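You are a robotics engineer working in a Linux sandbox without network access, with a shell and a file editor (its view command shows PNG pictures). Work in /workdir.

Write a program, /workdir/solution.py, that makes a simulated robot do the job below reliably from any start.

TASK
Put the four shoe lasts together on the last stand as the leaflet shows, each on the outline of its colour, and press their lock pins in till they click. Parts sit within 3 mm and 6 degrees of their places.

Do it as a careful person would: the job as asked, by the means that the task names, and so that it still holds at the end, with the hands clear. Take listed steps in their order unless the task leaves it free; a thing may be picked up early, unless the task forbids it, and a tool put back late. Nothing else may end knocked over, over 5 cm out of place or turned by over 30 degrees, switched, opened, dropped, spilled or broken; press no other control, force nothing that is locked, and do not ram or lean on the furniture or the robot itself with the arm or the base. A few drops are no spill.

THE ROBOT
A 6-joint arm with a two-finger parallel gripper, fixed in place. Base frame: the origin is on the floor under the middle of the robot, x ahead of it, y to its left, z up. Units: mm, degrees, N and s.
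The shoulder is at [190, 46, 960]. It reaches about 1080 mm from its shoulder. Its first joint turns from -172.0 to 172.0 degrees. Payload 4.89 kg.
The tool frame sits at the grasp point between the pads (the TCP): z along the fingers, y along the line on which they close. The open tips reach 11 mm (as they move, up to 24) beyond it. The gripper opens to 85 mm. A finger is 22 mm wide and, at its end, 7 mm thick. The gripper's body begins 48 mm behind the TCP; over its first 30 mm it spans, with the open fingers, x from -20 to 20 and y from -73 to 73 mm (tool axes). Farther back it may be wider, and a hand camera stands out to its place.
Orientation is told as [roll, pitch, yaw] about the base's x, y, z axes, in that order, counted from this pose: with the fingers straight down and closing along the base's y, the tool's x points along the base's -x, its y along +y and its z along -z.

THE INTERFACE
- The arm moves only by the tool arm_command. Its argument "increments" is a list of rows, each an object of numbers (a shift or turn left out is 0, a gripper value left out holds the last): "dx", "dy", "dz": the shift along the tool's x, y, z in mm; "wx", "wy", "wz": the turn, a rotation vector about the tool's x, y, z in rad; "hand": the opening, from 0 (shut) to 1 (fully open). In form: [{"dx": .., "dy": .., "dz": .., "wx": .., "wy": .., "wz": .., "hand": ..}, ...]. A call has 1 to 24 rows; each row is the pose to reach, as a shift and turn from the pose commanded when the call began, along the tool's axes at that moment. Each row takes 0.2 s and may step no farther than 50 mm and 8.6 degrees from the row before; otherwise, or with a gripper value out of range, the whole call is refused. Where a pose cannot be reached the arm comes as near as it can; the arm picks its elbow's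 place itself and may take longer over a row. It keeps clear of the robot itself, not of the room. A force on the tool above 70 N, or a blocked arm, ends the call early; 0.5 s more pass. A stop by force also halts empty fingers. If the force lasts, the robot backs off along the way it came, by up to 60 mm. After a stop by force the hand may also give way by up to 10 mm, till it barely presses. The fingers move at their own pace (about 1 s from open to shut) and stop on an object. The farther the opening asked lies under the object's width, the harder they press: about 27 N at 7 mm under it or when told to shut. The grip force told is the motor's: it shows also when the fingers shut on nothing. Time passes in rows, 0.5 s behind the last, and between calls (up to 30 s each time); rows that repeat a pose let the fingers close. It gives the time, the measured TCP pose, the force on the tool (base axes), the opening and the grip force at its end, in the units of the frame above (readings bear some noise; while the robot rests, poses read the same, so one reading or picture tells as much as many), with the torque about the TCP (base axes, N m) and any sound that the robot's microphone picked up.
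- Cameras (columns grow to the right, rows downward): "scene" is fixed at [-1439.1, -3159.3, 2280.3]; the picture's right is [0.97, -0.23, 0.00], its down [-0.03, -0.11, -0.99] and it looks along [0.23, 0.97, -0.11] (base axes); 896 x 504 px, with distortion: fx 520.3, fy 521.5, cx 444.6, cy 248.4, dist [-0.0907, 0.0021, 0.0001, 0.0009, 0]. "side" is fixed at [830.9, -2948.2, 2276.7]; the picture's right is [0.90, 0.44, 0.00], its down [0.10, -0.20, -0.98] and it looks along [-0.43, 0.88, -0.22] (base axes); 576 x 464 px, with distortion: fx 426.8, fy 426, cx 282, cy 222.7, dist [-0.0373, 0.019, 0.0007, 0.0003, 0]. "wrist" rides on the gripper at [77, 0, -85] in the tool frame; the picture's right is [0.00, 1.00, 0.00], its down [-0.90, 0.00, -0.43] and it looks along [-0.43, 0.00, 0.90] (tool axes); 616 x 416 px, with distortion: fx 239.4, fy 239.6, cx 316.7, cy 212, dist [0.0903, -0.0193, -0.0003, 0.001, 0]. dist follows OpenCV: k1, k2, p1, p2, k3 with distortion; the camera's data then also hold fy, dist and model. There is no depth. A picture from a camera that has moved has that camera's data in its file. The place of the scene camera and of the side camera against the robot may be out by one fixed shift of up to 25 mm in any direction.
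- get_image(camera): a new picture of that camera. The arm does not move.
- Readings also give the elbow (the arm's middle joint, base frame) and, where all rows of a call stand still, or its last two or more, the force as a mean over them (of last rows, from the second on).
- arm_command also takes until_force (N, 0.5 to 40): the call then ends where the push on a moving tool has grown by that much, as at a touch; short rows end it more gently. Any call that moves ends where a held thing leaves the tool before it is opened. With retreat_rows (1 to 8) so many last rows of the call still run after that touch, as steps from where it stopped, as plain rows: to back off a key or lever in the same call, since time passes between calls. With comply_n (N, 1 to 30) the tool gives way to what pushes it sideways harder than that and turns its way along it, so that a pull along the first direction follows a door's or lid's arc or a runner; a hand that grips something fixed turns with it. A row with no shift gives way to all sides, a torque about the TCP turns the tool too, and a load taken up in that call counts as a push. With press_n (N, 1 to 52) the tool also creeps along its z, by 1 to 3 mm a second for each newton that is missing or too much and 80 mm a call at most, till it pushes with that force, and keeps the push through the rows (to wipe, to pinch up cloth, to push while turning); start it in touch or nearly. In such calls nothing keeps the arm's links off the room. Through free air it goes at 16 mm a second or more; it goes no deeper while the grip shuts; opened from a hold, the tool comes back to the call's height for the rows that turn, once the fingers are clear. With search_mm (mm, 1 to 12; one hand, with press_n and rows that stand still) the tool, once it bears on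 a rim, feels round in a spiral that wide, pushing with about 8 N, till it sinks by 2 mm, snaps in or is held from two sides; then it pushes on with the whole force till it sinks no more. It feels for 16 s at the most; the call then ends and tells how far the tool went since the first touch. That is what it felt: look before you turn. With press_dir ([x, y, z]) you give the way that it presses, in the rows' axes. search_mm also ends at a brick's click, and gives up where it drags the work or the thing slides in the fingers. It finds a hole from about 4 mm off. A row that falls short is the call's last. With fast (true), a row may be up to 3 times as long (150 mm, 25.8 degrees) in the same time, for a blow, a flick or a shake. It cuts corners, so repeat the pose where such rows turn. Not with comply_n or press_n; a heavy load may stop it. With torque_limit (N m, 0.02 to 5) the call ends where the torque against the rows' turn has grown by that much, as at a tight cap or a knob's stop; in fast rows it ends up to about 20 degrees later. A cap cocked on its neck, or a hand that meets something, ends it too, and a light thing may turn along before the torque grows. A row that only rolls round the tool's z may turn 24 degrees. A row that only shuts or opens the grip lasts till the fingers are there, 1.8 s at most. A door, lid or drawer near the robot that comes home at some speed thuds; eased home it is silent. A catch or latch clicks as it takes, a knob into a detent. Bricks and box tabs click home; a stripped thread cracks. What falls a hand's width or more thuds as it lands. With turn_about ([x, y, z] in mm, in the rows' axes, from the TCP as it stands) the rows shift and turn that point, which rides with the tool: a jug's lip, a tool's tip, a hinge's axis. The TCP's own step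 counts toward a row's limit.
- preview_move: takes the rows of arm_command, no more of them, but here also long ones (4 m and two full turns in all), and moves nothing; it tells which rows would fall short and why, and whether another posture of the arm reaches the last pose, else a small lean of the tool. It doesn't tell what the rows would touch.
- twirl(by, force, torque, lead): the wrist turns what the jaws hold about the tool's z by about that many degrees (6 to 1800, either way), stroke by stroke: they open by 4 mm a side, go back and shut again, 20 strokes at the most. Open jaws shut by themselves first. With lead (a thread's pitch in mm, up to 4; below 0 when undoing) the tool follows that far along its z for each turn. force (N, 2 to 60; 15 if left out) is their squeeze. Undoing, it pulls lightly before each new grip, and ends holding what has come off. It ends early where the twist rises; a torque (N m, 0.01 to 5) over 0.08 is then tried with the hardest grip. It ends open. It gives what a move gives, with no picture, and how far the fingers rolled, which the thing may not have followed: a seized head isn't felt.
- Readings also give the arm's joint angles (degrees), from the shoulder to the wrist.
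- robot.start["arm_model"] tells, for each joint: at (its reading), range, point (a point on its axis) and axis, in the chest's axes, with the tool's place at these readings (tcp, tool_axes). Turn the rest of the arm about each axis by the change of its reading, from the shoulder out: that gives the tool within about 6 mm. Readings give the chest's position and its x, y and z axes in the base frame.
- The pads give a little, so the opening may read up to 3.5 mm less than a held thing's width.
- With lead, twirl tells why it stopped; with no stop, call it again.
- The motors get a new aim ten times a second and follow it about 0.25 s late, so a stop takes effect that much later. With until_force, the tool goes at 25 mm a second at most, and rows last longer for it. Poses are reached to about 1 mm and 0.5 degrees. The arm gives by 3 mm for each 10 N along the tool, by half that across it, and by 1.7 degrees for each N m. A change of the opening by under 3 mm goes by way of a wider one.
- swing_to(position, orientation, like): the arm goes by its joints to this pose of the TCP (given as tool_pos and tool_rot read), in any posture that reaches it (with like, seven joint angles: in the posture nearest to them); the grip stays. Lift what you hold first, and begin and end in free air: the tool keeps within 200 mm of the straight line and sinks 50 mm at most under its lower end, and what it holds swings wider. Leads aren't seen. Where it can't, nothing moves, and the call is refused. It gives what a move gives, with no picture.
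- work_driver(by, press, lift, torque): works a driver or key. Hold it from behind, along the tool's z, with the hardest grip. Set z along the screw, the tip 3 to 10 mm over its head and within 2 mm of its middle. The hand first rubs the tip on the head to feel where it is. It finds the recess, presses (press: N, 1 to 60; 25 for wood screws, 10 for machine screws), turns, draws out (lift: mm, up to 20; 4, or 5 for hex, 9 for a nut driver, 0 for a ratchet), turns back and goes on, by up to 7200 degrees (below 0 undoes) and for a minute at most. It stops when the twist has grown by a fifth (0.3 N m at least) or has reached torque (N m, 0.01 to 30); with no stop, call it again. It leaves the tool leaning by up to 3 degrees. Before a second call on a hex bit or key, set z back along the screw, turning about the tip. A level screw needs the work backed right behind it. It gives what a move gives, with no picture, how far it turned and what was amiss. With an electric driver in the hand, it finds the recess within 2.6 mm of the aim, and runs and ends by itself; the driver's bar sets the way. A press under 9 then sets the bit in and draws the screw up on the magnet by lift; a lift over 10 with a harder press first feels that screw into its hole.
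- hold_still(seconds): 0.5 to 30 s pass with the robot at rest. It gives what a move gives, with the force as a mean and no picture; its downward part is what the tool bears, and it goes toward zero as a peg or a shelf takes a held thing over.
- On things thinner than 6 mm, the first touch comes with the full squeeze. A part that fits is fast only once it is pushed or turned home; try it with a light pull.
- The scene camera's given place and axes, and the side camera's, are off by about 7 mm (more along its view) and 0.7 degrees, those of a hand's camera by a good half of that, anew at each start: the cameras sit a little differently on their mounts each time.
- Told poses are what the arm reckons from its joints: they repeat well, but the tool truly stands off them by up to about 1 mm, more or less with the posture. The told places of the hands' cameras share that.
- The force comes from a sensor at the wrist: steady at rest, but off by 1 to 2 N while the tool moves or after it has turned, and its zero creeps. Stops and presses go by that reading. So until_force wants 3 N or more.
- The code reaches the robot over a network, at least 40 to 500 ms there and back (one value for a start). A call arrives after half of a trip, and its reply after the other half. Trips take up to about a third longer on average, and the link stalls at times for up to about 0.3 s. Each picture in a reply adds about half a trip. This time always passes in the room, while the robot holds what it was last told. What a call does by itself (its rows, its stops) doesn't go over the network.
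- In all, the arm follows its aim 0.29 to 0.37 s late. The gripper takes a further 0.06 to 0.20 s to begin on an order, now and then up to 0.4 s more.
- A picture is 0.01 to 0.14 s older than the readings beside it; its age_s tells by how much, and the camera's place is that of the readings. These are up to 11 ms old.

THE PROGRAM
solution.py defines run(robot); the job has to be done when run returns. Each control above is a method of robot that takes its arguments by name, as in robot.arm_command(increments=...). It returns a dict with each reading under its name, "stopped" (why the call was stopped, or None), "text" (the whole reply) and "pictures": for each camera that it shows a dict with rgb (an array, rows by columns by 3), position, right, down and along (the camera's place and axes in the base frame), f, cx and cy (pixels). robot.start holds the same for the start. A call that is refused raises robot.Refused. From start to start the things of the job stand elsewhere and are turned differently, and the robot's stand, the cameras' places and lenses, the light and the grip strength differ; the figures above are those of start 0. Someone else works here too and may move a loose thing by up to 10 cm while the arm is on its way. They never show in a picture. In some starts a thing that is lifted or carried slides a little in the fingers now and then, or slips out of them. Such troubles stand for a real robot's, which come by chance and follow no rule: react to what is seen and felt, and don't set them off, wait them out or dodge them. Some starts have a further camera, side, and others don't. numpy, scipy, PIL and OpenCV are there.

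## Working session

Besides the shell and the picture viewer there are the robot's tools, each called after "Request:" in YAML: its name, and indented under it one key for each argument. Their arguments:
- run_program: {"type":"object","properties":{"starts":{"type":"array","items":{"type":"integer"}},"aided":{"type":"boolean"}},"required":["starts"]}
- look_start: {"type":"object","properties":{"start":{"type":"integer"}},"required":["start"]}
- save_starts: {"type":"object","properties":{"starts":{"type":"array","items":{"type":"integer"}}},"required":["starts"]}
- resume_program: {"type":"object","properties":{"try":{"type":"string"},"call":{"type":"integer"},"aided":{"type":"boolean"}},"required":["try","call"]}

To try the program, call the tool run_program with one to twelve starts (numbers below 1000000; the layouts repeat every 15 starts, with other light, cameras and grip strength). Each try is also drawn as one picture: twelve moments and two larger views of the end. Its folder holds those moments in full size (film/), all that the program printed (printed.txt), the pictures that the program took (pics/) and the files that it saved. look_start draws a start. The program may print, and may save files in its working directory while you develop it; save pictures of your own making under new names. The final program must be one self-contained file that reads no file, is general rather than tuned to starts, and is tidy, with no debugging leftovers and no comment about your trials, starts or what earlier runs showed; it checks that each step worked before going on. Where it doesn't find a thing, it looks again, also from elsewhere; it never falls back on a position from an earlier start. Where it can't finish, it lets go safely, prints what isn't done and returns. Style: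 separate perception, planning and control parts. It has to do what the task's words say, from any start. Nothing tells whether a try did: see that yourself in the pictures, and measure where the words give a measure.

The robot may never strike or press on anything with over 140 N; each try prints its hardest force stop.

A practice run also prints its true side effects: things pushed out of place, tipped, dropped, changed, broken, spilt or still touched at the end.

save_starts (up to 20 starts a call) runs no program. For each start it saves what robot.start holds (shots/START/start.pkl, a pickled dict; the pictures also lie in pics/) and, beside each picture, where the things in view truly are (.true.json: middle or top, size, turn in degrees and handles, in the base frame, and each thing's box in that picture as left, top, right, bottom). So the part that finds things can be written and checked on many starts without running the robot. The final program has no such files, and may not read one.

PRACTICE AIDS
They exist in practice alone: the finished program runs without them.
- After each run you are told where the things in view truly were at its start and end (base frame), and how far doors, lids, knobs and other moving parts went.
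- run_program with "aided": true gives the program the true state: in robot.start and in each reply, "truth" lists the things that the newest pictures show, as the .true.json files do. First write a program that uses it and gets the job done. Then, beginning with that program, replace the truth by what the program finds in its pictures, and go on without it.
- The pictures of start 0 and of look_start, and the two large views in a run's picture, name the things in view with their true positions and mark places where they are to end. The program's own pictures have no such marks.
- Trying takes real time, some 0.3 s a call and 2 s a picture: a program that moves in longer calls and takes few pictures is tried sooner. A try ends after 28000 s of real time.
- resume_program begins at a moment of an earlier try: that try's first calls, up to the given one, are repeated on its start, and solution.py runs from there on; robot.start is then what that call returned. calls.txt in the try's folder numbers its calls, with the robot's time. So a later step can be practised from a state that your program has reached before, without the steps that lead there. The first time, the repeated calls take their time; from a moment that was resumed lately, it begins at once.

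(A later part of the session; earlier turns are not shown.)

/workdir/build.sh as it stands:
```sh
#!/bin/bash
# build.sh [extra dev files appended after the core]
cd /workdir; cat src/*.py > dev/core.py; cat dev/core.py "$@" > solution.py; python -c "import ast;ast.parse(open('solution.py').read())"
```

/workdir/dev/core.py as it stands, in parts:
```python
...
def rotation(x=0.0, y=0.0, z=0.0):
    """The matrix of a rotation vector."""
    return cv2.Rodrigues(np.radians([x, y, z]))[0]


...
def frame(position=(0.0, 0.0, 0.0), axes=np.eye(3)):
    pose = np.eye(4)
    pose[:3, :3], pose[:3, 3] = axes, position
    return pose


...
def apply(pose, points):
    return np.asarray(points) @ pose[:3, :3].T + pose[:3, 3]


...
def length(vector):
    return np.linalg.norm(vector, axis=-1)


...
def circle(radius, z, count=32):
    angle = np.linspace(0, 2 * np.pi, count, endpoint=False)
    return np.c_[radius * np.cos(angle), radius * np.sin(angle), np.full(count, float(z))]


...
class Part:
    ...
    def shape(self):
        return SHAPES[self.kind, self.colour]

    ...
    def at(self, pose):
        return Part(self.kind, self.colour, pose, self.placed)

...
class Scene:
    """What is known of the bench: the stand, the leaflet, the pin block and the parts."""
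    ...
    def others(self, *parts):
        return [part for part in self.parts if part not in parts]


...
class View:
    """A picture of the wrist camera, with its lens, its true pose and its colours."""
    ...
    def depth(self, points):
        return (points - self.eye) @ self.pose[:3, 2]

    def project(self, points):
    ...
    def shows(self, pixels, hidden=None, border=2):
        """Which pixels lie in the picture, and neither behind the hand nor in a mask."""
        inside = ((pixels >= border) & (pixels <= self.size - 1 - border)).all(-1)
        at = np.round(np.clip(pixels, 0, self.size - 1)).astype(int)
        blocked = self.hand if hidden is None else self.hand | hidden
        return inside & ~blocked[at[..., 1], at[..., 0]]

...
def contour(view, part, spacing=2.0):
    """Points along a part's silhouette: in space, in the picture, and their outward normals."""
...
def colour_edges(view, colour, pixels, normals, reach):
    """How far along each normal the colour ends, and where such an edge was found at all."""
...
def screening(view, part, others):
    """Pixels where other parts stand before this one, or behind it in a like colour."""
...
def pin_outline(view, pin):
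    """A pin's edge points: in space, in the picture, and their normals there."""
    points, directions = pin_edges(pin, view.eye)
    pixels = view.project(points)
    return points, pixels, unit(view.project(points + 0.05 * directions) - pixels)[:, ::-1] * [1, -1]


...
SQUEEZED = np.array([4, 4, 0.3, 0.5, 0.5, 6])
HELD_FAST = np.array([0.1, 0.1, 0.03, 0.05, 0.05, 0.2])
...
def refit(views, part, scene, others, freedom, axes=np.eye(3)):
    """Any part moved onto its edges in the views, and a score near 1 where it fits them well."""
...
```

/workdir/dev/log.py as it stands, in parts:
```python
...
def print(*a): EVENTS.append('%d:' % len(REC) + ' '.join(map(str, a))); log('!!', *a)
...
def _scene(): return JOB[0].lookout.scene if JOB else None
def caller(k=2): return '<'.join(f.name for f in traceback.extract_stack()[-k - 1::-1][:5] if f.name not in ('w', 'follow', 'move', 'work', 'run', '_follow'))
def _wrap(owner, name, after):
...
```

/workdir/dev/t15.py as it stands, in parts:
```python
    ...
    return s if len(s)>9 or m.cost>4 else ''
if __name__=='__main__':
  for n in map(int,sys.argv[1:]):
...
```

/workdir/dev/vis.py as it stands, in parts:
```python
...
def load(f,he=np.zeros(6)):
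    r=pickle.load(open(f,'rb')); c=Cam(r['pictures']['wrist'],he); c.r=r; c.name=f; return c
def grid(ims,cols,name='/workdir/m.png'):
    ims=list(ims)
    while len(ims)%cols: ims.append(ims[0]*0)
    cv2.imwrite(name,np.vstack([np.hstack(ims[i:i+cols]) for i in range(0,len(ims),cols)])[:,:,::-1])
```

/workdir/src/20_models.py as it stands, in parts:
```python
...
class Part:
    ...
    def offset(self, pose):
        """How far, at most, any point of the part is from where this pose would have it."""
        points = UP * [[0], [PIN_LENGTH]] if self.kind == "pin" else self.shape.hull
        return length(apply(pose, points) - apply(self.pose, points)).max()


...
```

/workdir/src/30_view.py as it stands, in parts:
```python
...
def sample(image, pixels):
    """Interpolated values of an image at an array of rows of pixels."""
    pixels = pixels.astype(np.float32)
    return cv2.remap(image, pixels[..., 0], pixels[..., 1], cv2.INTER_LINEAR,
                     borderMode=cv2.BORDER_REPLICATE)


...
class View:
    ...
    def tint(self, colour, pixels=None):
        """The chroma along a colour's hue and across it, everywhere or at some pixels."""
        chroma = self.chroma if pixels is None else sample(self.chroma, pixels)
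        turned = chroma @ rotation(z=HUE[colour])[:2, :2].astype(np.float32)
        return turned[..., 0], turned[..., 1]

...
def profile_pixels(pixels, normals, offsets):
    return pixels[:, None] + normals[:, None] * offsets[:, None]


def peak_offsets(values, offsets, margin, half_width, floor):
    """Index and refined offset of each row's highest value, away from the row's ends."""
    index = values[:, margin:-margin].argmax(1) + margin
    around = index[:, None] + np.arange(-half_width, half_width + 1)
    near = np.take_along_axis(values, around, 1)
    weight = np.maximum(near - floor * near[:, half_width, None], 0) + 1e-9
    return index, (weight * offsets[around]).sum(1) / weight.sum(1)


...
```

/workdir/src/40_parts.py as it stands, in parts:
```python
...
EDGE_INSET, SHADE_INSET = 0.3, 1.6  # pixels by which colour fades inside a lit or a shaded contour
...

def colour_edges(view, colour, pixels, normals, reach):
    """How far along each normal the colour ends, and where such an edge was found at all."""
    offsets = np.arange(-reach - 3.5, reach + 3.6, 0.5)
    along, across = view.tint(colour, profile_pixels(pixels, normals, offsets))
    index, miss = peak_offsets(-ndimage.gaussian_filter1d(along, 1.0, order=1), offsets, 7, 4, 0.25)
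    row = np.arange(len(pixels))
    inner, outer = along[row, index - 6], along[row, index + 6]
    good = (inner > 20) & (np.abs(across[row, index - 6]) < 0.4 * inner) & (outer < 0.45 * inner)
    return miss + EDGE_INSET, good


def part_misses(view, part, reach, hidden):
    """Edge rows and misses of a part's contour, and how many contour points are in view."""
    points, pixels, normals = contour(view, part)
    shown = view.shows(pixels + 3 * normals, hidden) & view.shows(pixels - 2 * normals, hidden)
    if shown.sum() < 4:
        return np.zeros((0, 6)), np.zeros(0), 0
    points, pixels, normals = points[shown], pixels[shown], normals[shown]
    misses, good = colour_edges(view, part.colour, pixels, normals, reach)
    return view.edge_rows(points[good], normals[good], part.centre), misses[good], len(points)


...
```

Request:
run_program:
  starts: [61,63]
  aided: true

```text
start 61: the program ran to its end; ended at 728 s after 408 calls; force stops 0; side effects: none; picture: runs/011_start61/film.png
truly, at the start (base frame, mm): green last heel middle [592.0, 276.0, 774.0], turned 151.0 degrees; green last forepart middle [369.0, -461.0, 751.0], turned 109.0 degrees; green instep block middle [734.0, 365.0, 763.0], turned 159.0 degrees; yellow last heel middle [684.0, -214.0, 774.0], turned 155.0 degrees; yellow last forepart middle [432.0, 152.0, 751.0], turned 133.0 degrees; yellow instep block middle [544.0, -372.0, 763.0], turned -176.0 degrees; blue last heel middle [678.0, -92.0, 774.0], turned -153.0 degrees; blue last forepart middle [486.0, -477.0, 751.0], turned 19.0 degrees; blue instep block middle [453.0, 298.0, 763.0], turned -118.0 degrees; orange last heel middle [841.0, -358.0, 774.0], turned 149.0 degrees; orange last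 forepart middle [584.0, 158.0, 751.0], turned -77.0 degrees; orange instep block middle [549.0, -616.0, 763.0], turned -11.0 degrees; lock pin middle [344.0, -375.0, 755.0], turned -5.0 degrees; lock pin middle [420.0, -228.0, 755.0], turned 26.0 degrees; lock pin middle [582.0, -437.0, 755.0], turned 8.0 degrees; pin block middle [370.0, -135.0, 749.0], turned -90.0 degrees
truly, at the end (base frame, mm): green last heel middle [585.0, -3.0, 786.0], turned 180.0 degrees; green last forepart middle [522.0, -3.0, 763.0], turned 180.0 degrees; green instep block middle [536.0, -3.0, 797.0], turned -180.0 degrees; yellow last heel middle [586.0, -91.0, 786.0], turned -180.0 degrees; yellow last forepart middle [519.0, -91.0, 763.0], turned -180.0 degrees; yellow instep block middle [533.0, -91.0, 797.0], turned -180.0 degrees; blue last heel middle [587.0, -179.0, 786.0], turned 180.0 degrees; blue last forepart middle [515.0, -180.0, 763.0], turned -180.0 degrees; blue instep block middle [531.0, -180.0, 797.0], turned -180.0 degrees; orange last heel middle [588.0, -267.0, 786.0], turned 179.0 degrees; orange last forepart middle [513.0, -267.0, 763.0], turned -180.0 degrees; orange instep block middle [529.0, -266.0, 797.0], turned 180.0 degrees; lock pin middle [582.0, -91.0, 815.0], turned 46.0 degrees; lock pin middle [582.0, -3.0, 815.0], turned 10.0 degrees; lock pin middle [582.0, -179.0, 815.0], turned 9.0 degrees; pin block middle [370.0, -135.0, 749.0], turned -90.0 degrees
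placed 16 clicks 4 looks 121 t 728.2 cpu 30 | h [-0.   1.  -1.1  7.5  0 | 34:slid gh [ 0.  -1.7 -1.1 -8.1  0 | 47:slid gf [-1.7  0.1  0.8  0.   0 | 52:slid yf [-1.3  0.4  1.1 -0.6  0 | 57:slid bf [-0.8  0.3  0.4 -1.   1 | 69:slid gi [-18.1  -0.3   1.5   0. | 70:slid gi [ -9.7  -0.1  -7.3  -0. | 71:slid gi [ -9.5  -0.5 -22.8   0. | 72:slid gi [ 8.2 -0.   4.2 -0.8 -5 | 74:slid gi [ 0.8 -0.4  4.1  0.2  7 | 81:slid yi None TRUE-me [ 1.5 -0.6 | 86:slid bi None TRUE-me [ 0.2  0.3 | 91:slid oi [ 6.2 -0.1 -6.4 -0.  19 | 105:something has been moved

start 63: the program ran to its end; ended at 586 s after 286 calls; force stops 0; side effects: sl instep is still touched; picture: runs/011_start63/film.png
truly, at the start (base frame, mm): green last heel middle [768.0, 50.0, 774.0], turned 12.0 degrees; green last forepart middle [339.0, -637.0, 751.0], turned -87.0 degrees; green instep block middle [864.0, -111.0, 763.0], turned -65.0 degrees; yellow last heel middle [536.0, -741.0, 774.0], turned -130.0 degrees; yellow last forepart middle [588.0, -59.0, 751.0], turned -148.0 degrees; yellow instep block middle [578.0, -661.0, 763.0], turned 150.0 degrees; blue last heel middle [895.0, -2.0, 774.0], turned -177.0 degrees; blue last forepart middle [278.0, -476.0, 751.0], turned 54.0 degrees; blue instep block middle [991.0, -122.0, 763.0], turned 52.0 degrees; orange last heel middle [438.0, -579.0, 774.0], turned -95.0 degrees; orange last forepart middle [734.0, -130.0, 751.0], turned -69.0 degrees; orange instep block middle [214.0, -684.0, 763.0], turned -127.0 degrees; lock pin middle [309.0, -334.0, 755.0], turned 50.0 degrees; lock pin middle [388.0, -196.0, 755.0], turned -37.0 degrees; lock pin middle [331.0, -398.0, 755.0], turned 36.0 degrees; lock pin middle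 [495.0, -232.0, 755.0], turned -8.0 degrees
truly, at the end (base frame, mm): green last heel middle [696.0, -276.0, 792.0], turned 133.0 degrees; green last forepart middle [651.0, -229.0, 763.0], turned 133.0 degrees; green instep block middle [671.0, -250.0, 856.0], turned 134.0 degrees; yellow last heel middle [633.0, -338.0, 786.0], turned 135.0 degrees; yellow last forepart middle [585.0, -291.0, 763.0], turned 135.0 degrees; yellow instep block middle [596.0, -301.0, 797.0], turned 135.0 degrees; blue last heel middle [572.0, -400.0, 786.0], turned 134.0 degrees; blue last forepart middle [521.0, -350.0, 763.0], turned 135.0 degrees; blue instep block middle [991.0, -122.0, 763.0], turned 52.0 degrees; orange last heel middle [510.0, -464.0, 786.0], turned 135.0 degrees; orange last forepart middle [456.0, -411.0, 763.0], turned 135.0 degrees; orange instep block middle [214.0, -684.0, 763.0], turned -127.0 degrees; lock pin middle [309.0, -334.0, 755.0], turned 50.0 degrees; lock pin middle [388.0, -196.0, 755.0], turned -37.0 degrees; lock pin middle [331.0, -398.0, 755.0], turned 36.0 degrees; lock pin middle [495.0, -232.0, 755.0], turned -8.0 degrees
placed 9 clicks 0 looks 90 t 585.7 cpu 28 | 7  0.8 -1.4  8.  -6 | 42:slid bh [-1.1 -0.5  1.2 -7.6  6 | 43:slid bh [ 0.8  0.5 -1.3  7.8 -6 | 44:slid bh [-0.5 -0.7  1.3 -8.1  7 | 46:slid bh [ 0.7  0.9 -1.   8.3 -6 | 47:slid bh [-0.3 -0.7  1.1 -8.3  6 | 49:slid bh [ 0.3  0.7 -1.2  7.8 -6 | 62:slid yf [-1.   0.8  2.   1.1  2 | 67:slid of [-0.6  1.   1.2  0.   2 | 80:slid yi None TRUE-me [-0.8 -0.5 | 84:slid gi [-13.   12.8   1.3 -24. | 85:slid gi [ -4.7   4.9  -3.7 -10. | 86:slid gi [ 1.2 -1.4 -6.5 -0.6 -0 | 90:Not done: a part would not go i
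```

```bash
cd /workdir; grep -h "MOVE\|refit\|!!" runs/011_start63/log.txt | sed 's/<[a-z_<]*//; s/  */ /g; s/TRUE-me/T/' | cut -c1-130 | awk 'NR<14 || NR>62' | head -60; cat > dev/rec.py <<'E'
from core import *
import pickle,glob,time,sys
from vis import grid
np.set_printoptions(precision=1, suppress=True, linewidth=200)
def pname(p): return (p.colour or '_')[0] + p.kind[0]
_C={}
def recs(run):
    if run not in _C: _C[run]=pickle.load(open(sorted(glob.glob(f'/workdir/runs/*{run}/rec.pk' if '_' in str(run) else f'/workdir/runs/*_start{run}/rec.pk'))[-1],'rb'))
    return _C[run]
def get(run,i):
    r=recs(run)[i]; v=View(dict(r['pic'],rgb=cv2.imdecode(r['png'],1)),r['pose'],r['gap'],recs(run)[-1]['mount']); v.truth=r['truth']; v.who=r['who']; v.i=i
    s=r['scene'] or recs(run)[-1]['scene']; sc=Scene(s['stand']); sc.leaflet,sc.block=s['leaflet'],s['block']; sc.parts=[Part(*p) for p in s['parts']]
    return v,sc
def true_part(v,p):
    ts=[t for t in v.truth if p.kind in t['name'] and (p.colour or 'lock') in t['name']]
    if not ts: return None
    t=min(ts,key=lambda t:length(t['centre']-p.centre)); pts=p.shape.points; R=rotation(z=t['yaw'])
    q=p.at(frame(np.array(t['centre'])-R@((pts.min(0)+pts.max(0))/2),R)); q.tilt=t['tilt']; return q
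def draw(v,p,hid=None,size=300,R=70,text='',more=()):
    px=v.project(p.centre); r=R*240/v.depth(p.centre); g=np.linspace(-r,r,size); k=(size-1)/(2*r)
    im=cv2.remap(v.rgb,(px[0]+g[None]+0*g[:,None]).astype('f4'),(px[1]+g[:,None]+0*g[None]).astype('f4'),cv2.INTER_CUBIC)
    for p in (p,*more):
        if p.kind=='pin': _,q,nn=pin_outline(v,p); m=np.zeros(len(q)); good=m<1; sh=v.shows(q,hid); white=(255,0,0)
        else:
            P,q,nn=contour(v,p); white=(255,255,255)
            if not len(q): continue
            m,good=colour_edges(v,p.colour,q,nn,2.5)[:2]; sh=v.shows(q+3*nn,hid)&v.shows(q-2*nn,hid)
        for a,mm,gg,s in zip(q,m,good,sh):
            cv2.circle(im,tuple(((a-px+r)*k).round().astype(int).tolist()),1 if p.kind!='pin' else 0,(0,0,0) if not s else (255,0,255) if not gg else white if abs(mm)<.8 else (255,0,0) if mm>0 else (0,0,255),-1)
    cv2.putText(im,'%d %s'%(v.i,text),(3,14),0,0.5,(255,0,0)); return im
def held(v,sc): return min(sc.parts,key=lambda p:length(p.centre-apply(v.tool,(0,0,12)))+30*p.placed)
if __name__=='__main__':
    mode,run=sys.argv[1:3]; ims=[]
    for i in map(int,sys.argv[3:]):
        v,sc=get(run,i)
        if mode=='held': p=held(v,sc); ims.append(draw(v,p,screening(v,p,sc.others(p)),R=70 if p.kind!='pin' else 35))
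        else:
            im=cv2.resize(v.rgb,None,fx=.75,fy=.75,interpolation=cv2.INTER_AREA); cv2.putText(im,'%d %s'%(i,v.who[:22]),(3,14),0,0.5,(255,0,0)); ims.append(im)
    grid(ims,min(len(ims),6 if mode=='held' else 4))
E
cd dev; python rec.py held 63 40 41 42 61 62 63 79 80 81 83 84 85
```

```text
MOVE fit yh [-239.8 313.7 19.3] tilt 0 cost 0.3 lean 0 width 40.1 gap 62 axis [-1. -0. -0.] tip [-20.1 0. 31. ]
 refit approach yh score 1.00 [-0.3 0.6 -0. -0. -0. 0.5] T [-0.7 0. -0.5] yaw 0 tilt 0/0
 refit grip yh score 0.99 [ 0.1 0.1 -0.1 0. -0.1 -0.2] T [-0.9 -0. -0.5] yaw 0 tilt 0/0
 refit in_hand yh score 0.97 [ 0.3 0.3 0. 0.1 -0.1 0. ] T [-0.2 0.6 0.1] yaw -0 tilt 0/0
 refit in_hand yh score 0.50 [-0. 0.1 -0. -0. 0. 0.1] T [-0.3 0.6 -0.2] yaw 0 tilt 0/0
!! slid yh [ 1. 0.8 -1.1 6.5 -5.9 0. ] T [-1.1 0.2 1. ] yaw 0 tilt 0/9
 refit in_hand yh score 0.43 [-0. 0.1 -0. 0. 0. 0. ] T [-0.8 -0.2 1.4] yaw 0 tilt 0/9
!! slid yh [-0.6 -0.2 1.6 -6.8 6.1 -0.2] T [-0.5 -0.2 -0.3] yaw 0 tilt 0/0
 refit in_hand yh score 0.68 [-0.2 -0.2 0. -0. 0. 0.2] T [-0.5 0.3 -0.9] yaw -0 tilt 0/0
!! slid yh [ 0.7 0.5 -1.4 7.2 -6.1 -0.3] T [-1.2 0. 0.6] yaw 0 tilt 0/10
 refit in_hand yh score 0.41 [ 0. -0.1 -0. 0. 0. -0.1] T [-1.5 -0.5 0.2] yaw 0 tilt 0/10
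!! slid yh [-0.8 -1.1 1.1 -6.9 5.8 0.3] T [-0.9 0.2 -1. ] yaw -0 tilt 0/0
 refit in_hand yh score 0.97 [-0. 0.2 -0. -0. -0. 0.1] T [ 0. 0.7 -0.8] yaw 0 tilt 0/1
 refit grip yf score 0.99 [ 0.1 -0.1 -0.4 0.3 -0.4 0.1] T [-0.1 -0. -0.1] yaw -0 tilt 0/0
 refit in_hand yf score 0.95 [ 0.1 0.8 0. -0. -0. -0. ] T [-0.4 -0.7 -0.3] yaw -0 tilt 0/0
 refit in_hand yf score 0.92 [-0.1 -0.2 0. -0. -0. -0. ] T [-0.2 -0.5 -0.8] yaw 0 tilt 0/0
 refit in_hand yf score 0.62 [-0.9 0.5 0.1 0. -0. -0.8] T [ 0.4 -1.7 -0.3] yaw 1 tilt 0/0
!! slid yf [-1. 0.8 2. 1.1 2.4 -1. ] T [ 0.4 -1.9 -2.3] yaw 1 tilt 0/3
MOVE fit of [ 56.3 -263.7 -1.5] tilt 0 cost 0.5 lean 0 width 55.5 gap 70 axis [ 0. -1. 0.] tip [48.5 0.2 2. ]
 refit approach of score 1.00 [ 0.1 0.5 0. 0. 0. -0.1] T [-0.4 -0.2 -0.5] yaw 0 tilt 0/0
 refit grip of score 0.99 [-0.2 -0.2 0. 0.1 0. -0.1] T [-0.2 -0. -0.6] yaw 0 tilt 0/0
 refit in_hand of score 0.92 [ 0.7 0.8 0.1 -0.1 -0.1 -0. ] T [-0.7 -0.5 0.2] yaw -0 tilt 0/0
 refit in_hand of score 0.94 [ 0. -0.1 -0. 0.1 0.1 0.1] T [-1. -0. -0.2] yaw -0 tilt 0/0
 refit in_hand of score 0.59 [-0.5 0.8 0.1 0. 0. -0.7] T [-0.7 -0.9 -0.5] yaw 1 tilt 0/0
!! slid of [-0.6 1. 1.2 0. 2.1 -0.8] T [-0.6 -1.1 -1.7] yaw 1 tilt 0/2
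MOVE fit gf [-23.9 374.2 -1.5] tilt 0 cost 0.7 lean 0 width 47.0 gap 62 axis [0. 1. 0.] tip [41.1 0.1 2. ]
 refit approach gf score 0.97 [-0. 0.3 0. 0. 0. 0.3] T [ 0.3 -0.1 -0.5] yaw -0 tilt 0/0
 refit grip gf score 0.92 [ 0.2 -0.1 0.3 0.5 -0. 0. ] T [-0.9 -0. -0.8] yaw -0 tilt 0/0
 refit in_hand gf score 0.94 [0.6 0.5 0.1 0.1 0.1 0.1] T [-0.5 -0.5 -0.6] yaw -0 tilt 1/0
 refit in_hand gf score 0.92 [0.2 0. 0. 0. 0. 0. ] T [ 0.1 -0.4 -0.7] yaw 0 tilt 0/0
 refit in_hand gf score 0.94 [-0.2 0.1 0. 0. 0. 0.1] T [-0.5 0.1 -0.8] yaw 0 tilt 0/0
MOVE fit yi [-224.8 220.1 2.8] tilt 0 cost 1.2 lean 0 width 40.7 gap 56 axis [ 0. -1. -0.] tip [18. -0.1 2. ]
 refit approach yi score 1.00 [-0.5 0. -0. -0. 0. 0. ] T [ 0.5 -0.2 -0.5] yaw -0 tilt 0/0
 refit grip yi score 0.58 [ 0.6 0.5 -0.2 0.3 0.6 0. ] T [-0.2 0.3 -0.5] yaw -0 tilt 0/1
 refit in_hand yi score 0.56 [ 0.1 0.3 0. 0. 0. -0.2] T [-0.6 -0.7 -0.3] yaw 0 tilt 1/0
 refit in_hand yi score 0.57 [-0.2 0.1 -0. -0. 0. -0. ] T [ 0.1 -0.5 -0.2] yaw -0 tilt 1/0
 refit in_hand yi score 0.00 [0. 0. 0. 0. 0. 0.] T [-0.8 -0.5 -0.5] yaw -0 tilt 0/0
!! slid yi None T [-0.8 -0.5 -0.5] yaw -0 tilt 0/0
MOVE fit gi [ -12.4 -371.9 2.9] tilt 0 cost 1.5 lean 0 width 38.4 gap 60 axis [ 0. -1. -0.] tip [17. -0.1 2. ]
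 refit approach gi score 1.00 [ 0.2 -0.1 -0. 0. -0. 0.4] T [-0.6 0.2 -0.5] yaw -0 tilt 0/0
 refit grip gi score 0.58 [-0.2 0.2 -0.5 -0.5 -0. 0.2] T [-0.4 -0.1 -0.1] yaw 0 tilt 0/1
 refit in_hand gi score 0.44 [ 0.2 0.1 0. 0. 0. -0.1] T [-0.4 -0. -0.1] yaw 0 tilt 1/0
 refit in_hand gi score 0.42 [ 0. -0. 0. 0. 0. 0.1] T [-0.4 0. -0.5] yaw -0 tilt 1/1
!! slid gi [-13. 12.8 1.3 -24.7 -25. 0.7] T [ 14.4 -14.2 7.3] yaw -1 tilt 1/36
 refit in_hand gi score 0.45 [ 0.3 0.2 0. 0. -0. -0. ] T [ 14.2 -14.5 7.2] yaw -1 tilt 1/36
!! slid gi [ -4.7 4.9 -3.7 -10.3 -10.4 1. ] T [ 18.8 -18.5 14.8] yaw -2 tilt 1/50
 refit in_hand gi score 0.00 [ 0.1 -0.1 -0.1 -0. -0. 0. ] T [ 15.8 -15.8 -5.7] yaw -1 tilt 13/18
!! slid gi [ 1.2 -1.4 -6.5 -0.6 -0.3 -0.6] T [ 14.6 -14.6 0.9] yaw -1 tilt 13/19
 refit in_hand gi score 0.96 [ 0.2 -0.2 -0.3 -0. -0.1 0. ] T [ 12.4 -12.7 -5.5] yaw -1 tilt 26/2
 refit in_hand gi score 0.95 [ 0.1 -0.1 -0.2 0. -0.1 0.1] T [ 12.5 -13.2 -6. ] yaw -1 tilt 28/0
 refit in_hand gi score 0.95 [ 0.1 0.1 -0. 0. -0. 0. ] T [ 12.1 -13.1 -5.5] yaw -2 tilt 29/0
 refit in_hand gi score 0.95 [-0.1 -0. 0. 0. -0. 0. ] T [ 12. -12.1 -5.4] yaw -1 tilt 28/0
!! Not done: a part would not go in
```

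View /workdir/m.png

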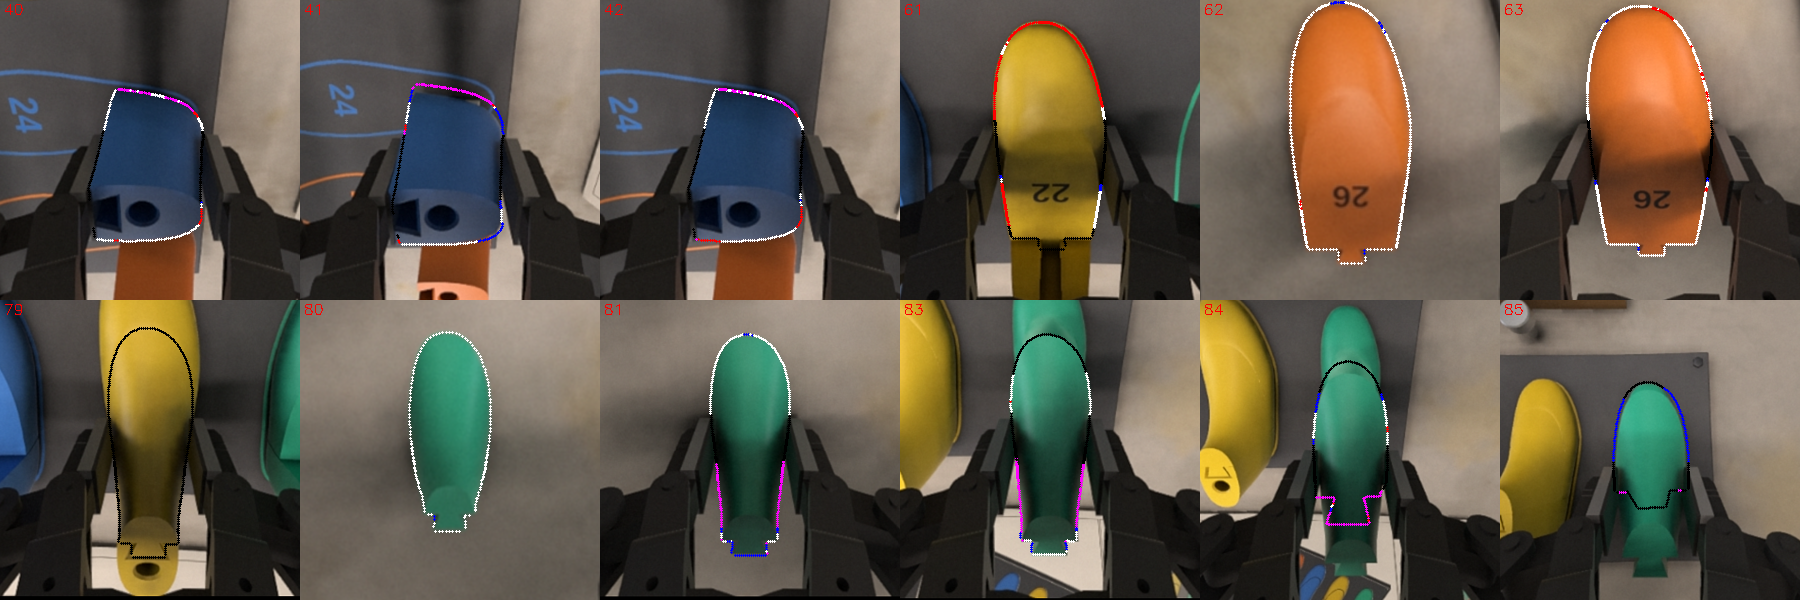

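```bash
cd /workdir; python - <<'E'
s=open('src/40_parts.py').read()
a=s.index("def colour_edges"); b=s.index("def part_misses")
s=s[:a]+'''def colour_edges(view, colour, pixels, normals, reach):
    """How far along each normal the colour ends, and where such an edge was found at all."""
    offsets = np.arange(-reach - 3.5, reach + 3.6, 0.5)
    profile = profile_pixels(pixels, normals, offsets)
    (along, across), grey = view.tint(colour, profile), sample(view.grey, profile)
    purity = along / (grey + 15)
    coloured = (purity > 0.17) & (np.abs(across) < 0.4 * along + 2)
    ends = np.roll(coloured, 6, 1) & (np.roll(purity, -6, 1) < 0.5 * np.roll(purity, 6, 1))
    fall = -ndimage.gaussian_filter1d(along - 0.25 * grey, 1.0, order=1)
    index, miss = peak_offsets(fall, offsets, 7, 4, 0.25, ends)
    row = np.arange(len(pixels))
    return miss + EDGE_INSET, ends[row, index] & (fall[row, index] > 0.7)


'''+s[b:]
open('src/40_parts.py','w').write(s)
s=open('src/30_view.py').read()
s=s.replace("half_width, floor):","half_width, floor, allowed=True):").replace("index = values[:, margin","index = (values * allowed)[:, margin")
open('src/30_view.py','w').write(s)
E
./build.sh dev/log.py; cd dev; python - <<'E'
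from rec import *
for run in (61,63): print(run,[ (i,r['who'][:4]) for i,r in enumerate(recs(run)) if r['who'].startswith('grip')])
ims=[]
for run in (61,63):
    for i,r in enumerate(recs(run)):
        if r['who'].startswith('grip'):
            for j in (i,i+1):
                v,sc=get(run,j); p=held(v,sc)
                if p.kind=='forepart' or (p.kind=='pin' and j==i) or (p.kind=='heel' and j==i): continue
                q,s=refit([v],p,sc,sc.others(p),SQUEEZED if j==i else HELD_FAST)
                ims.append(draw(v,q,screening(v,q,sc.others(p)),text='%.2f'%s,R=60 if p.kind!='pin' else 30))
grid(ims[:24],6)
E
```

```text
61 []
63 []Traceback (most recent call last):
  File "<stdin>", line 12, in <module>
  File "/workdir/dev/vis.py", line 32, in grid
    cv2.imwrite(name,np.vstack([np.hstack(ims[i:i+cols]) for i in range(0,len(ims),cols)])[:,:,::-1])
                     ~~~~~~~~~^^^^^^^^^^^^^^^^^^^^^^^^^^^^^^^^^^^^^^^^^^^^^^^^^^^^^^^^^^^^
    return _nx.concatenate(arrs, 0, dtype=dtype, casting=casting)
           ~~~~~~~~~~~~~~~^^^^^^^^^^^^^^^^^^^^^^^^^^^^^^^^^^^^^^^
ValueError: need at least one array to concatenate
```

View /workdir/m.png

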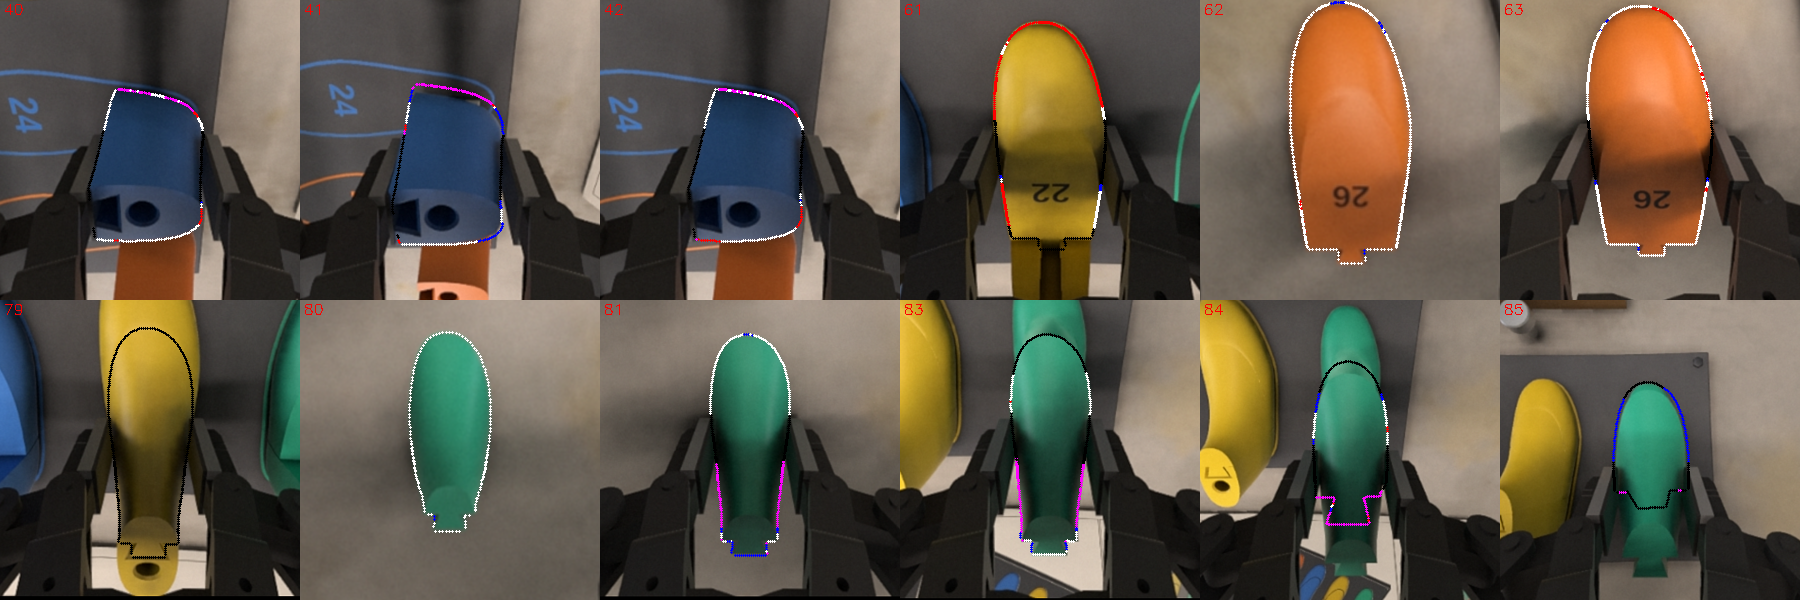

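```bash
cd /workdir; sed -i "s/'run', '_follow'))/'run', '_follow', '_look'))/" dev/log.py; cd dev; cat > t19.py <<'E'
from rec import *
ims=[]
for run in (61,63):
    for i,r in enumerate(recs(run)):
        if 'grip' in r['who']:
            for j in (i,i+1):
                v,sc=get(run,j); p=held(v,sc)
                if p.kind=='forepart' or (p.kind=='pin' and j==i) or (p.kind=='heel' and j==i): continue
                q,s=refit([v],p,sc,sc.others(p),SQUEEZED if j==i else HELD_FAST)
                ims.append(draw(v,q,screening(v,q,sc.others(p)),text='%.2f'%s,R=66 if p.kind!='pin' else 30))
grid(ims[:24],6)
E
python t19.py
```

```text
(no output)
```

View /workdir/m.png

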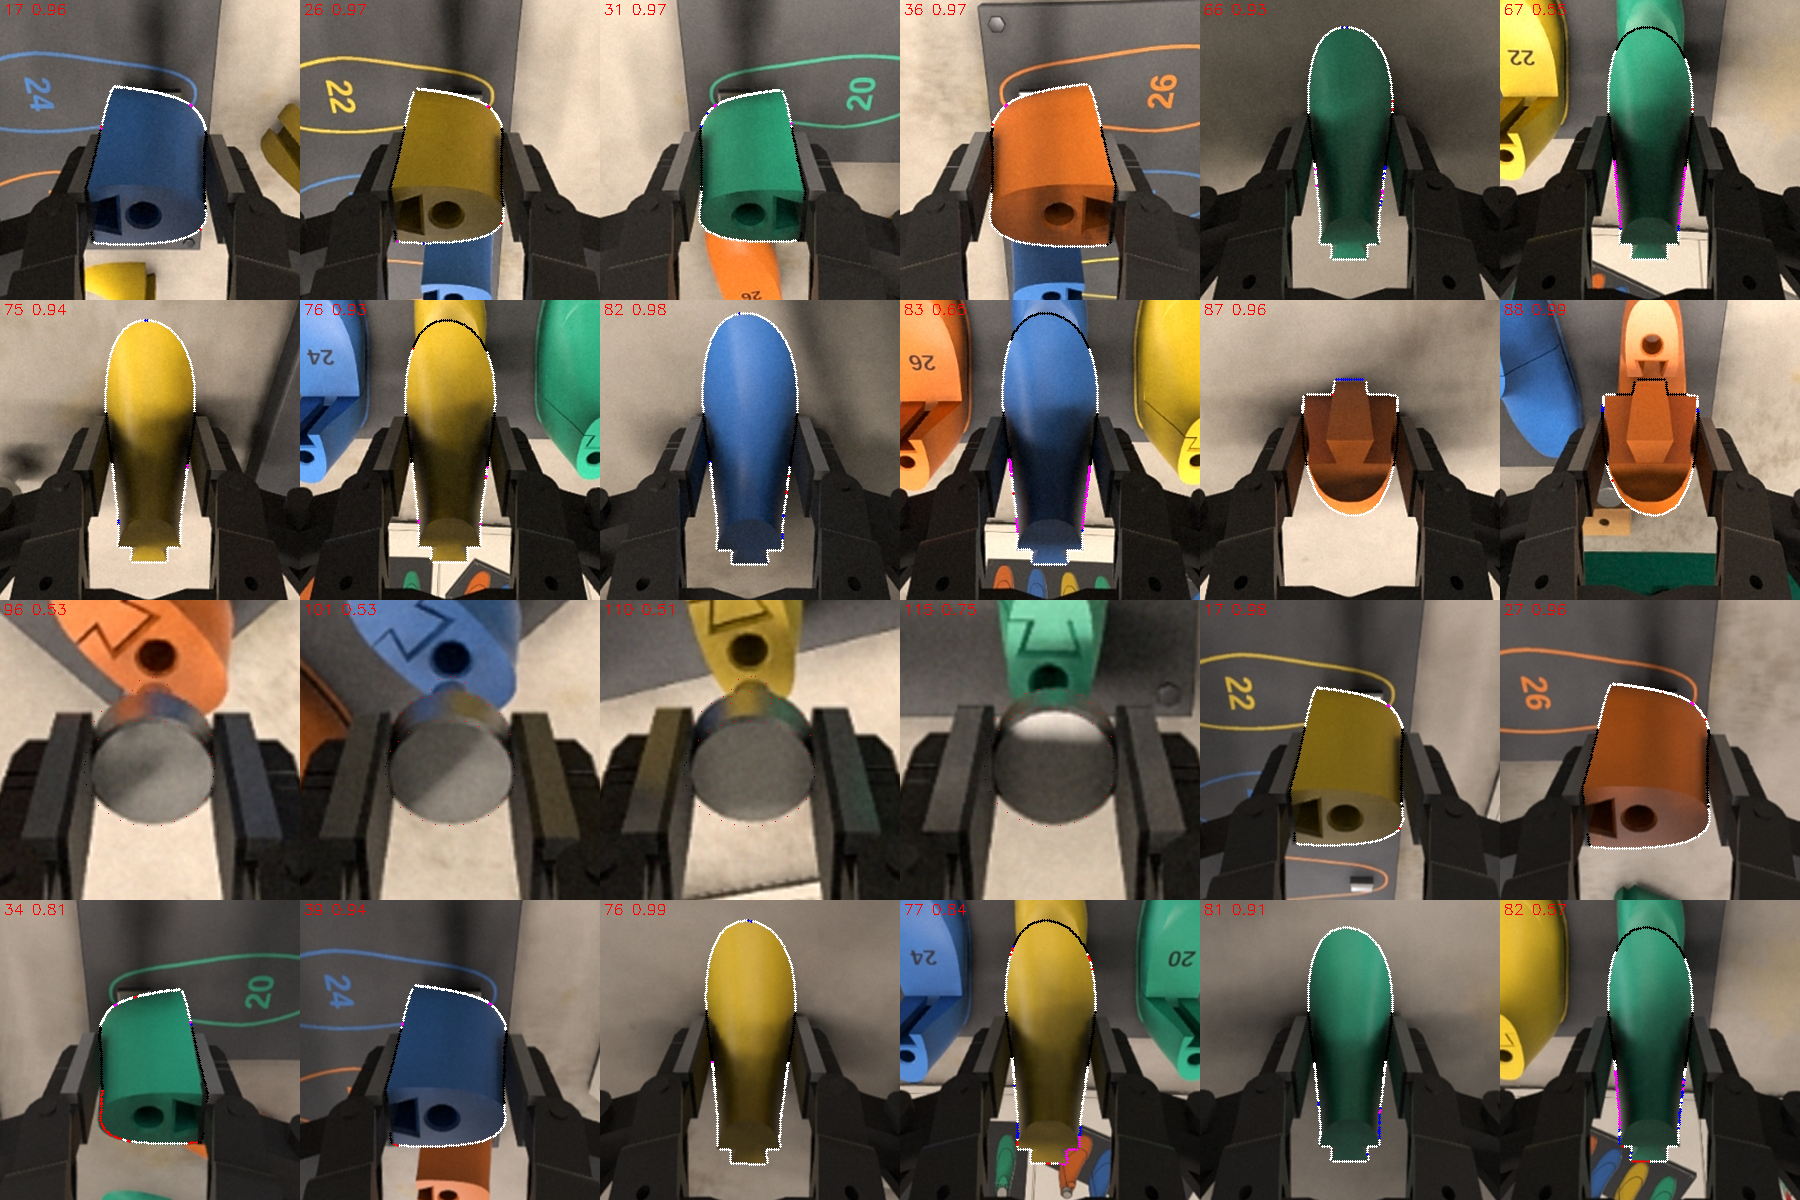

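```bash
cd /workdir/dev; cat > t20.py <<'E'
from rec import *
run=61; idx=[i for i,r in enumerate(recs(run)) if 'inspect' in r['who']]; print(idx)
for k in range(0,len(idx),3):
    vs=[get(run,i)[0] for i in idx[k:k+3]]; sc=get(run,idx[k])[1]; out=[]
    for p in sc.parts:
        if p.placed:
            q,s=refit(vs,p,sc,sc.others(p),np.array([3,3,3,2,2,3])); out.append('%s %.2f %.1f z%.1f'%(pname(p),s,p.offset(q.pose),(q.centre-p.centre)[2]))
    print(' | '.join(sorted(out,key=lambda s:s[1])))
E
python t20.py; python rec.py raw 61 62 63 64 104 118 119 120 103; grep -B3 -A3 "has been moved" ../runs/011_start61/log.txt | cut -c1-170; grep -A22 "MOVE fit _p" ../runs/011_start61/log.txt | head -28 | tail -22 | sed 's/<[a-z_<]*//; s/  */ /g; s/TRUE-me/T/' | cut -c1-170
```

```text
[39, 40, 41, 62, 63, 64, 91, 92, 93, 118, 119, 120]
gh 0.83 0.7 z0.3 | yh 0.69 0.8 z-0.0 | bh 0.84 1.2 z0.1 | oh 0.72 5.0 z-0.3
gf 0.70 6.8 z1.6 | yf 0.76 3.5 z-0.0 | bf 0.67 2.3 z0.7 | of 0.68 6.3 z0.6 | gh 0.84 5.6 z0.5 | yh 0.81 5.7 z1.1 | bh 0.53 1.5 z0.1 | oh 0.64 10.4 z-5.9
gf 0.86 11.4 z-4.8 | yf 0.78 19.3 z-9.0 | bf 0.66 27.5 z-12.6 | of 0.78 17.9 z-7.2 | gh 0.71 2.8 z-0.2 | yh 0.56 3.0 z-0.3 | bh 0.75 3.7 z-0.1 | oh 0.72 0.8 z-0.1 | gi 1.00 1.5 z0.9 | yi 0.84 2.1 z-0.3 | bi 1.00 0.5 z0.3 | oi 0.96 3.7 z1.9
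gf 0.90 8.5 z-0.8 | yf 0.87 15.6 z-7.1 | bf 0.66 20.0 z-9.6 | of 0.71 18.9 z-7.9 | gh 0.91 8.4 z-6.9 | yh 0.84 11.7 z-11.2 | bh 0.75 12.0 z-11.2 | oh 0.80 9.3 z-7.0 | gi 1.00 0.4 z-0.1 | yi 0.72 1.8 z0.6 | bi 0.84 1.5 z1.0 | oi 0.98 1.1 z0.1 | _p 0.51 1.0 z-0.2 | _p 0.93 1.1 z-0.5 | _p 0.70 1.3 z-0.6 | _p 0.87 0.8 z-0.4
MOVE fit _p [207.2 223.   10.5] tilt 0 cost 0.0 lean 0 width 24.9 gap 40 axis [0.9 0.5 0. ] tip [-0.  0. 22.]
    travel<approach t613 [207.7 221.5 118.2] short [-0.5  1.5 -0.8  0.  -0.2 -0. ] F [0.8 1.9 0.8] gap 84.8 0.2   
  LOOK 104 _look<approach
!! something has been moved
    travel<look_at<follow_leads t619 [187.  223.9 150.5] short [-0.4  1.7 -0.6 -0.   0.  -0.3] F [2.  4.4 3.4] gap 84.8 0.1   
  LOOK 105 _look<look_at<follow_leads
    travel<look_at<follow_leads t624 [196.7 246.5 150.2] short [ 0.   1.3  0.1 -0.2 -0.1 -0.4] F [0.8 2.  1.2] gap 84.8 0.1   
 lower t545 [144.2 93.5 34.4] short [-0.1 -0.5 0.1 -0.3 -0.3 0.1] F [ 0. -0.1 0.6] gap 40.0 0.0 
 grip t547 [144.1 93.5 34.6] short [-0. -0.5 0.3 -0.4 0.2 0.1] F [ 0.5 -0.8 0.4] gap 24.8 37.4 
 LOOK 95 _look
 refit grip _p score 0.52 [-0.9 -0.3 0.5 0.2 0.1 0.1] T [ 1.2 0. -0.4] yaw 0 tilt 1/0
 carry_over t550 [-17.6 132.1 133.9] short [-0.1 -0.2 -0.2 -0.3 -0.1 0.3] F [-0.1 0.2 -0.6] gap 24.8 38.0 
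 LOOK 96 _look
 refit in_hand _p score 0.55 [-0.3 0.1 -0.1 0. -0. 0. ] T [ 1.7 0. -0.6] yaw 0 tilt 1/0
 lower t553 [-18.5 132.2 118.5] short [ 0.3 -0.4 0.1 -0. -0.2 0. ] F [ 0.3 -0.2 -0.3] gap 24.8 37.7 
 lower t554 [-17.4 131.8 118.2] short [-0.3 -0.2 0.1 -0.2 0.2 -0.2] F [0.7 0.8 0.5] gap 24.8 37.5 
 lower t556 [-17.9 131.8 107.4] short [-0.4 0.1 0.4 -0. 0. 0.1] F [-1. 0.1 1.6] gap 24.8 38.3 
 LOOK 97 _look
 refit in_hand _p score 0.70 [ 0.4 0. -0.1 0. 0. 0. ] T [ 1. -0.6 -0. ] yaw 0 tilt 1/0
 lower t558 [-18. 131.6 97.7] short [-0.1 0.5 7.3 -0.3 -0.1 -0.1] F [ 0.5 -0.1 -0.9] gap 24.8 37.8 row 7: the force on the tool changed 
 LOOK 98 _look
 refit in_hand _p score 0.54 [0.4 0. 0.1 0. 0. 0. ] T [ 0.5 -0.6 -0.4] yaw 0 tilt 1/0
 grip t559 [-18.3 131.8 98.7] short [ 0.3 -0.2 1. 0. 0. 0. ] F [ 0.4 -0.1 0.2] gap 39.7 0.1 
 withdraw t561 [-17.6 132.5 178.6] short [-0.4 -0.9 0.9 -0. 0. -0. ] F [ 0.5 0.4 -1.2] gap 39.7 0.1 
--
MOVE fit _p [-17.6 302.3 10.5] tilt 0 cost 0.0 lean 0 width 25.0 gap 40 axis [0.7 0.7 0. ] tip [ 0. -0. 22.]
 travel t575 [-16.7 301.9 118.5] short [-0.9 0.3 -0.5 0.1 -0.2 0. ] F [-0.2 0.8 0.1] gap 85.3 0.0 
 LOOK 99 _look
 refit approach _p score 1.01 [ 0.4 -0.3 -0. 0. 0. 0. ] T [ 0.1 0.3 -0.8] yaw 0 tilt 0/0
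```

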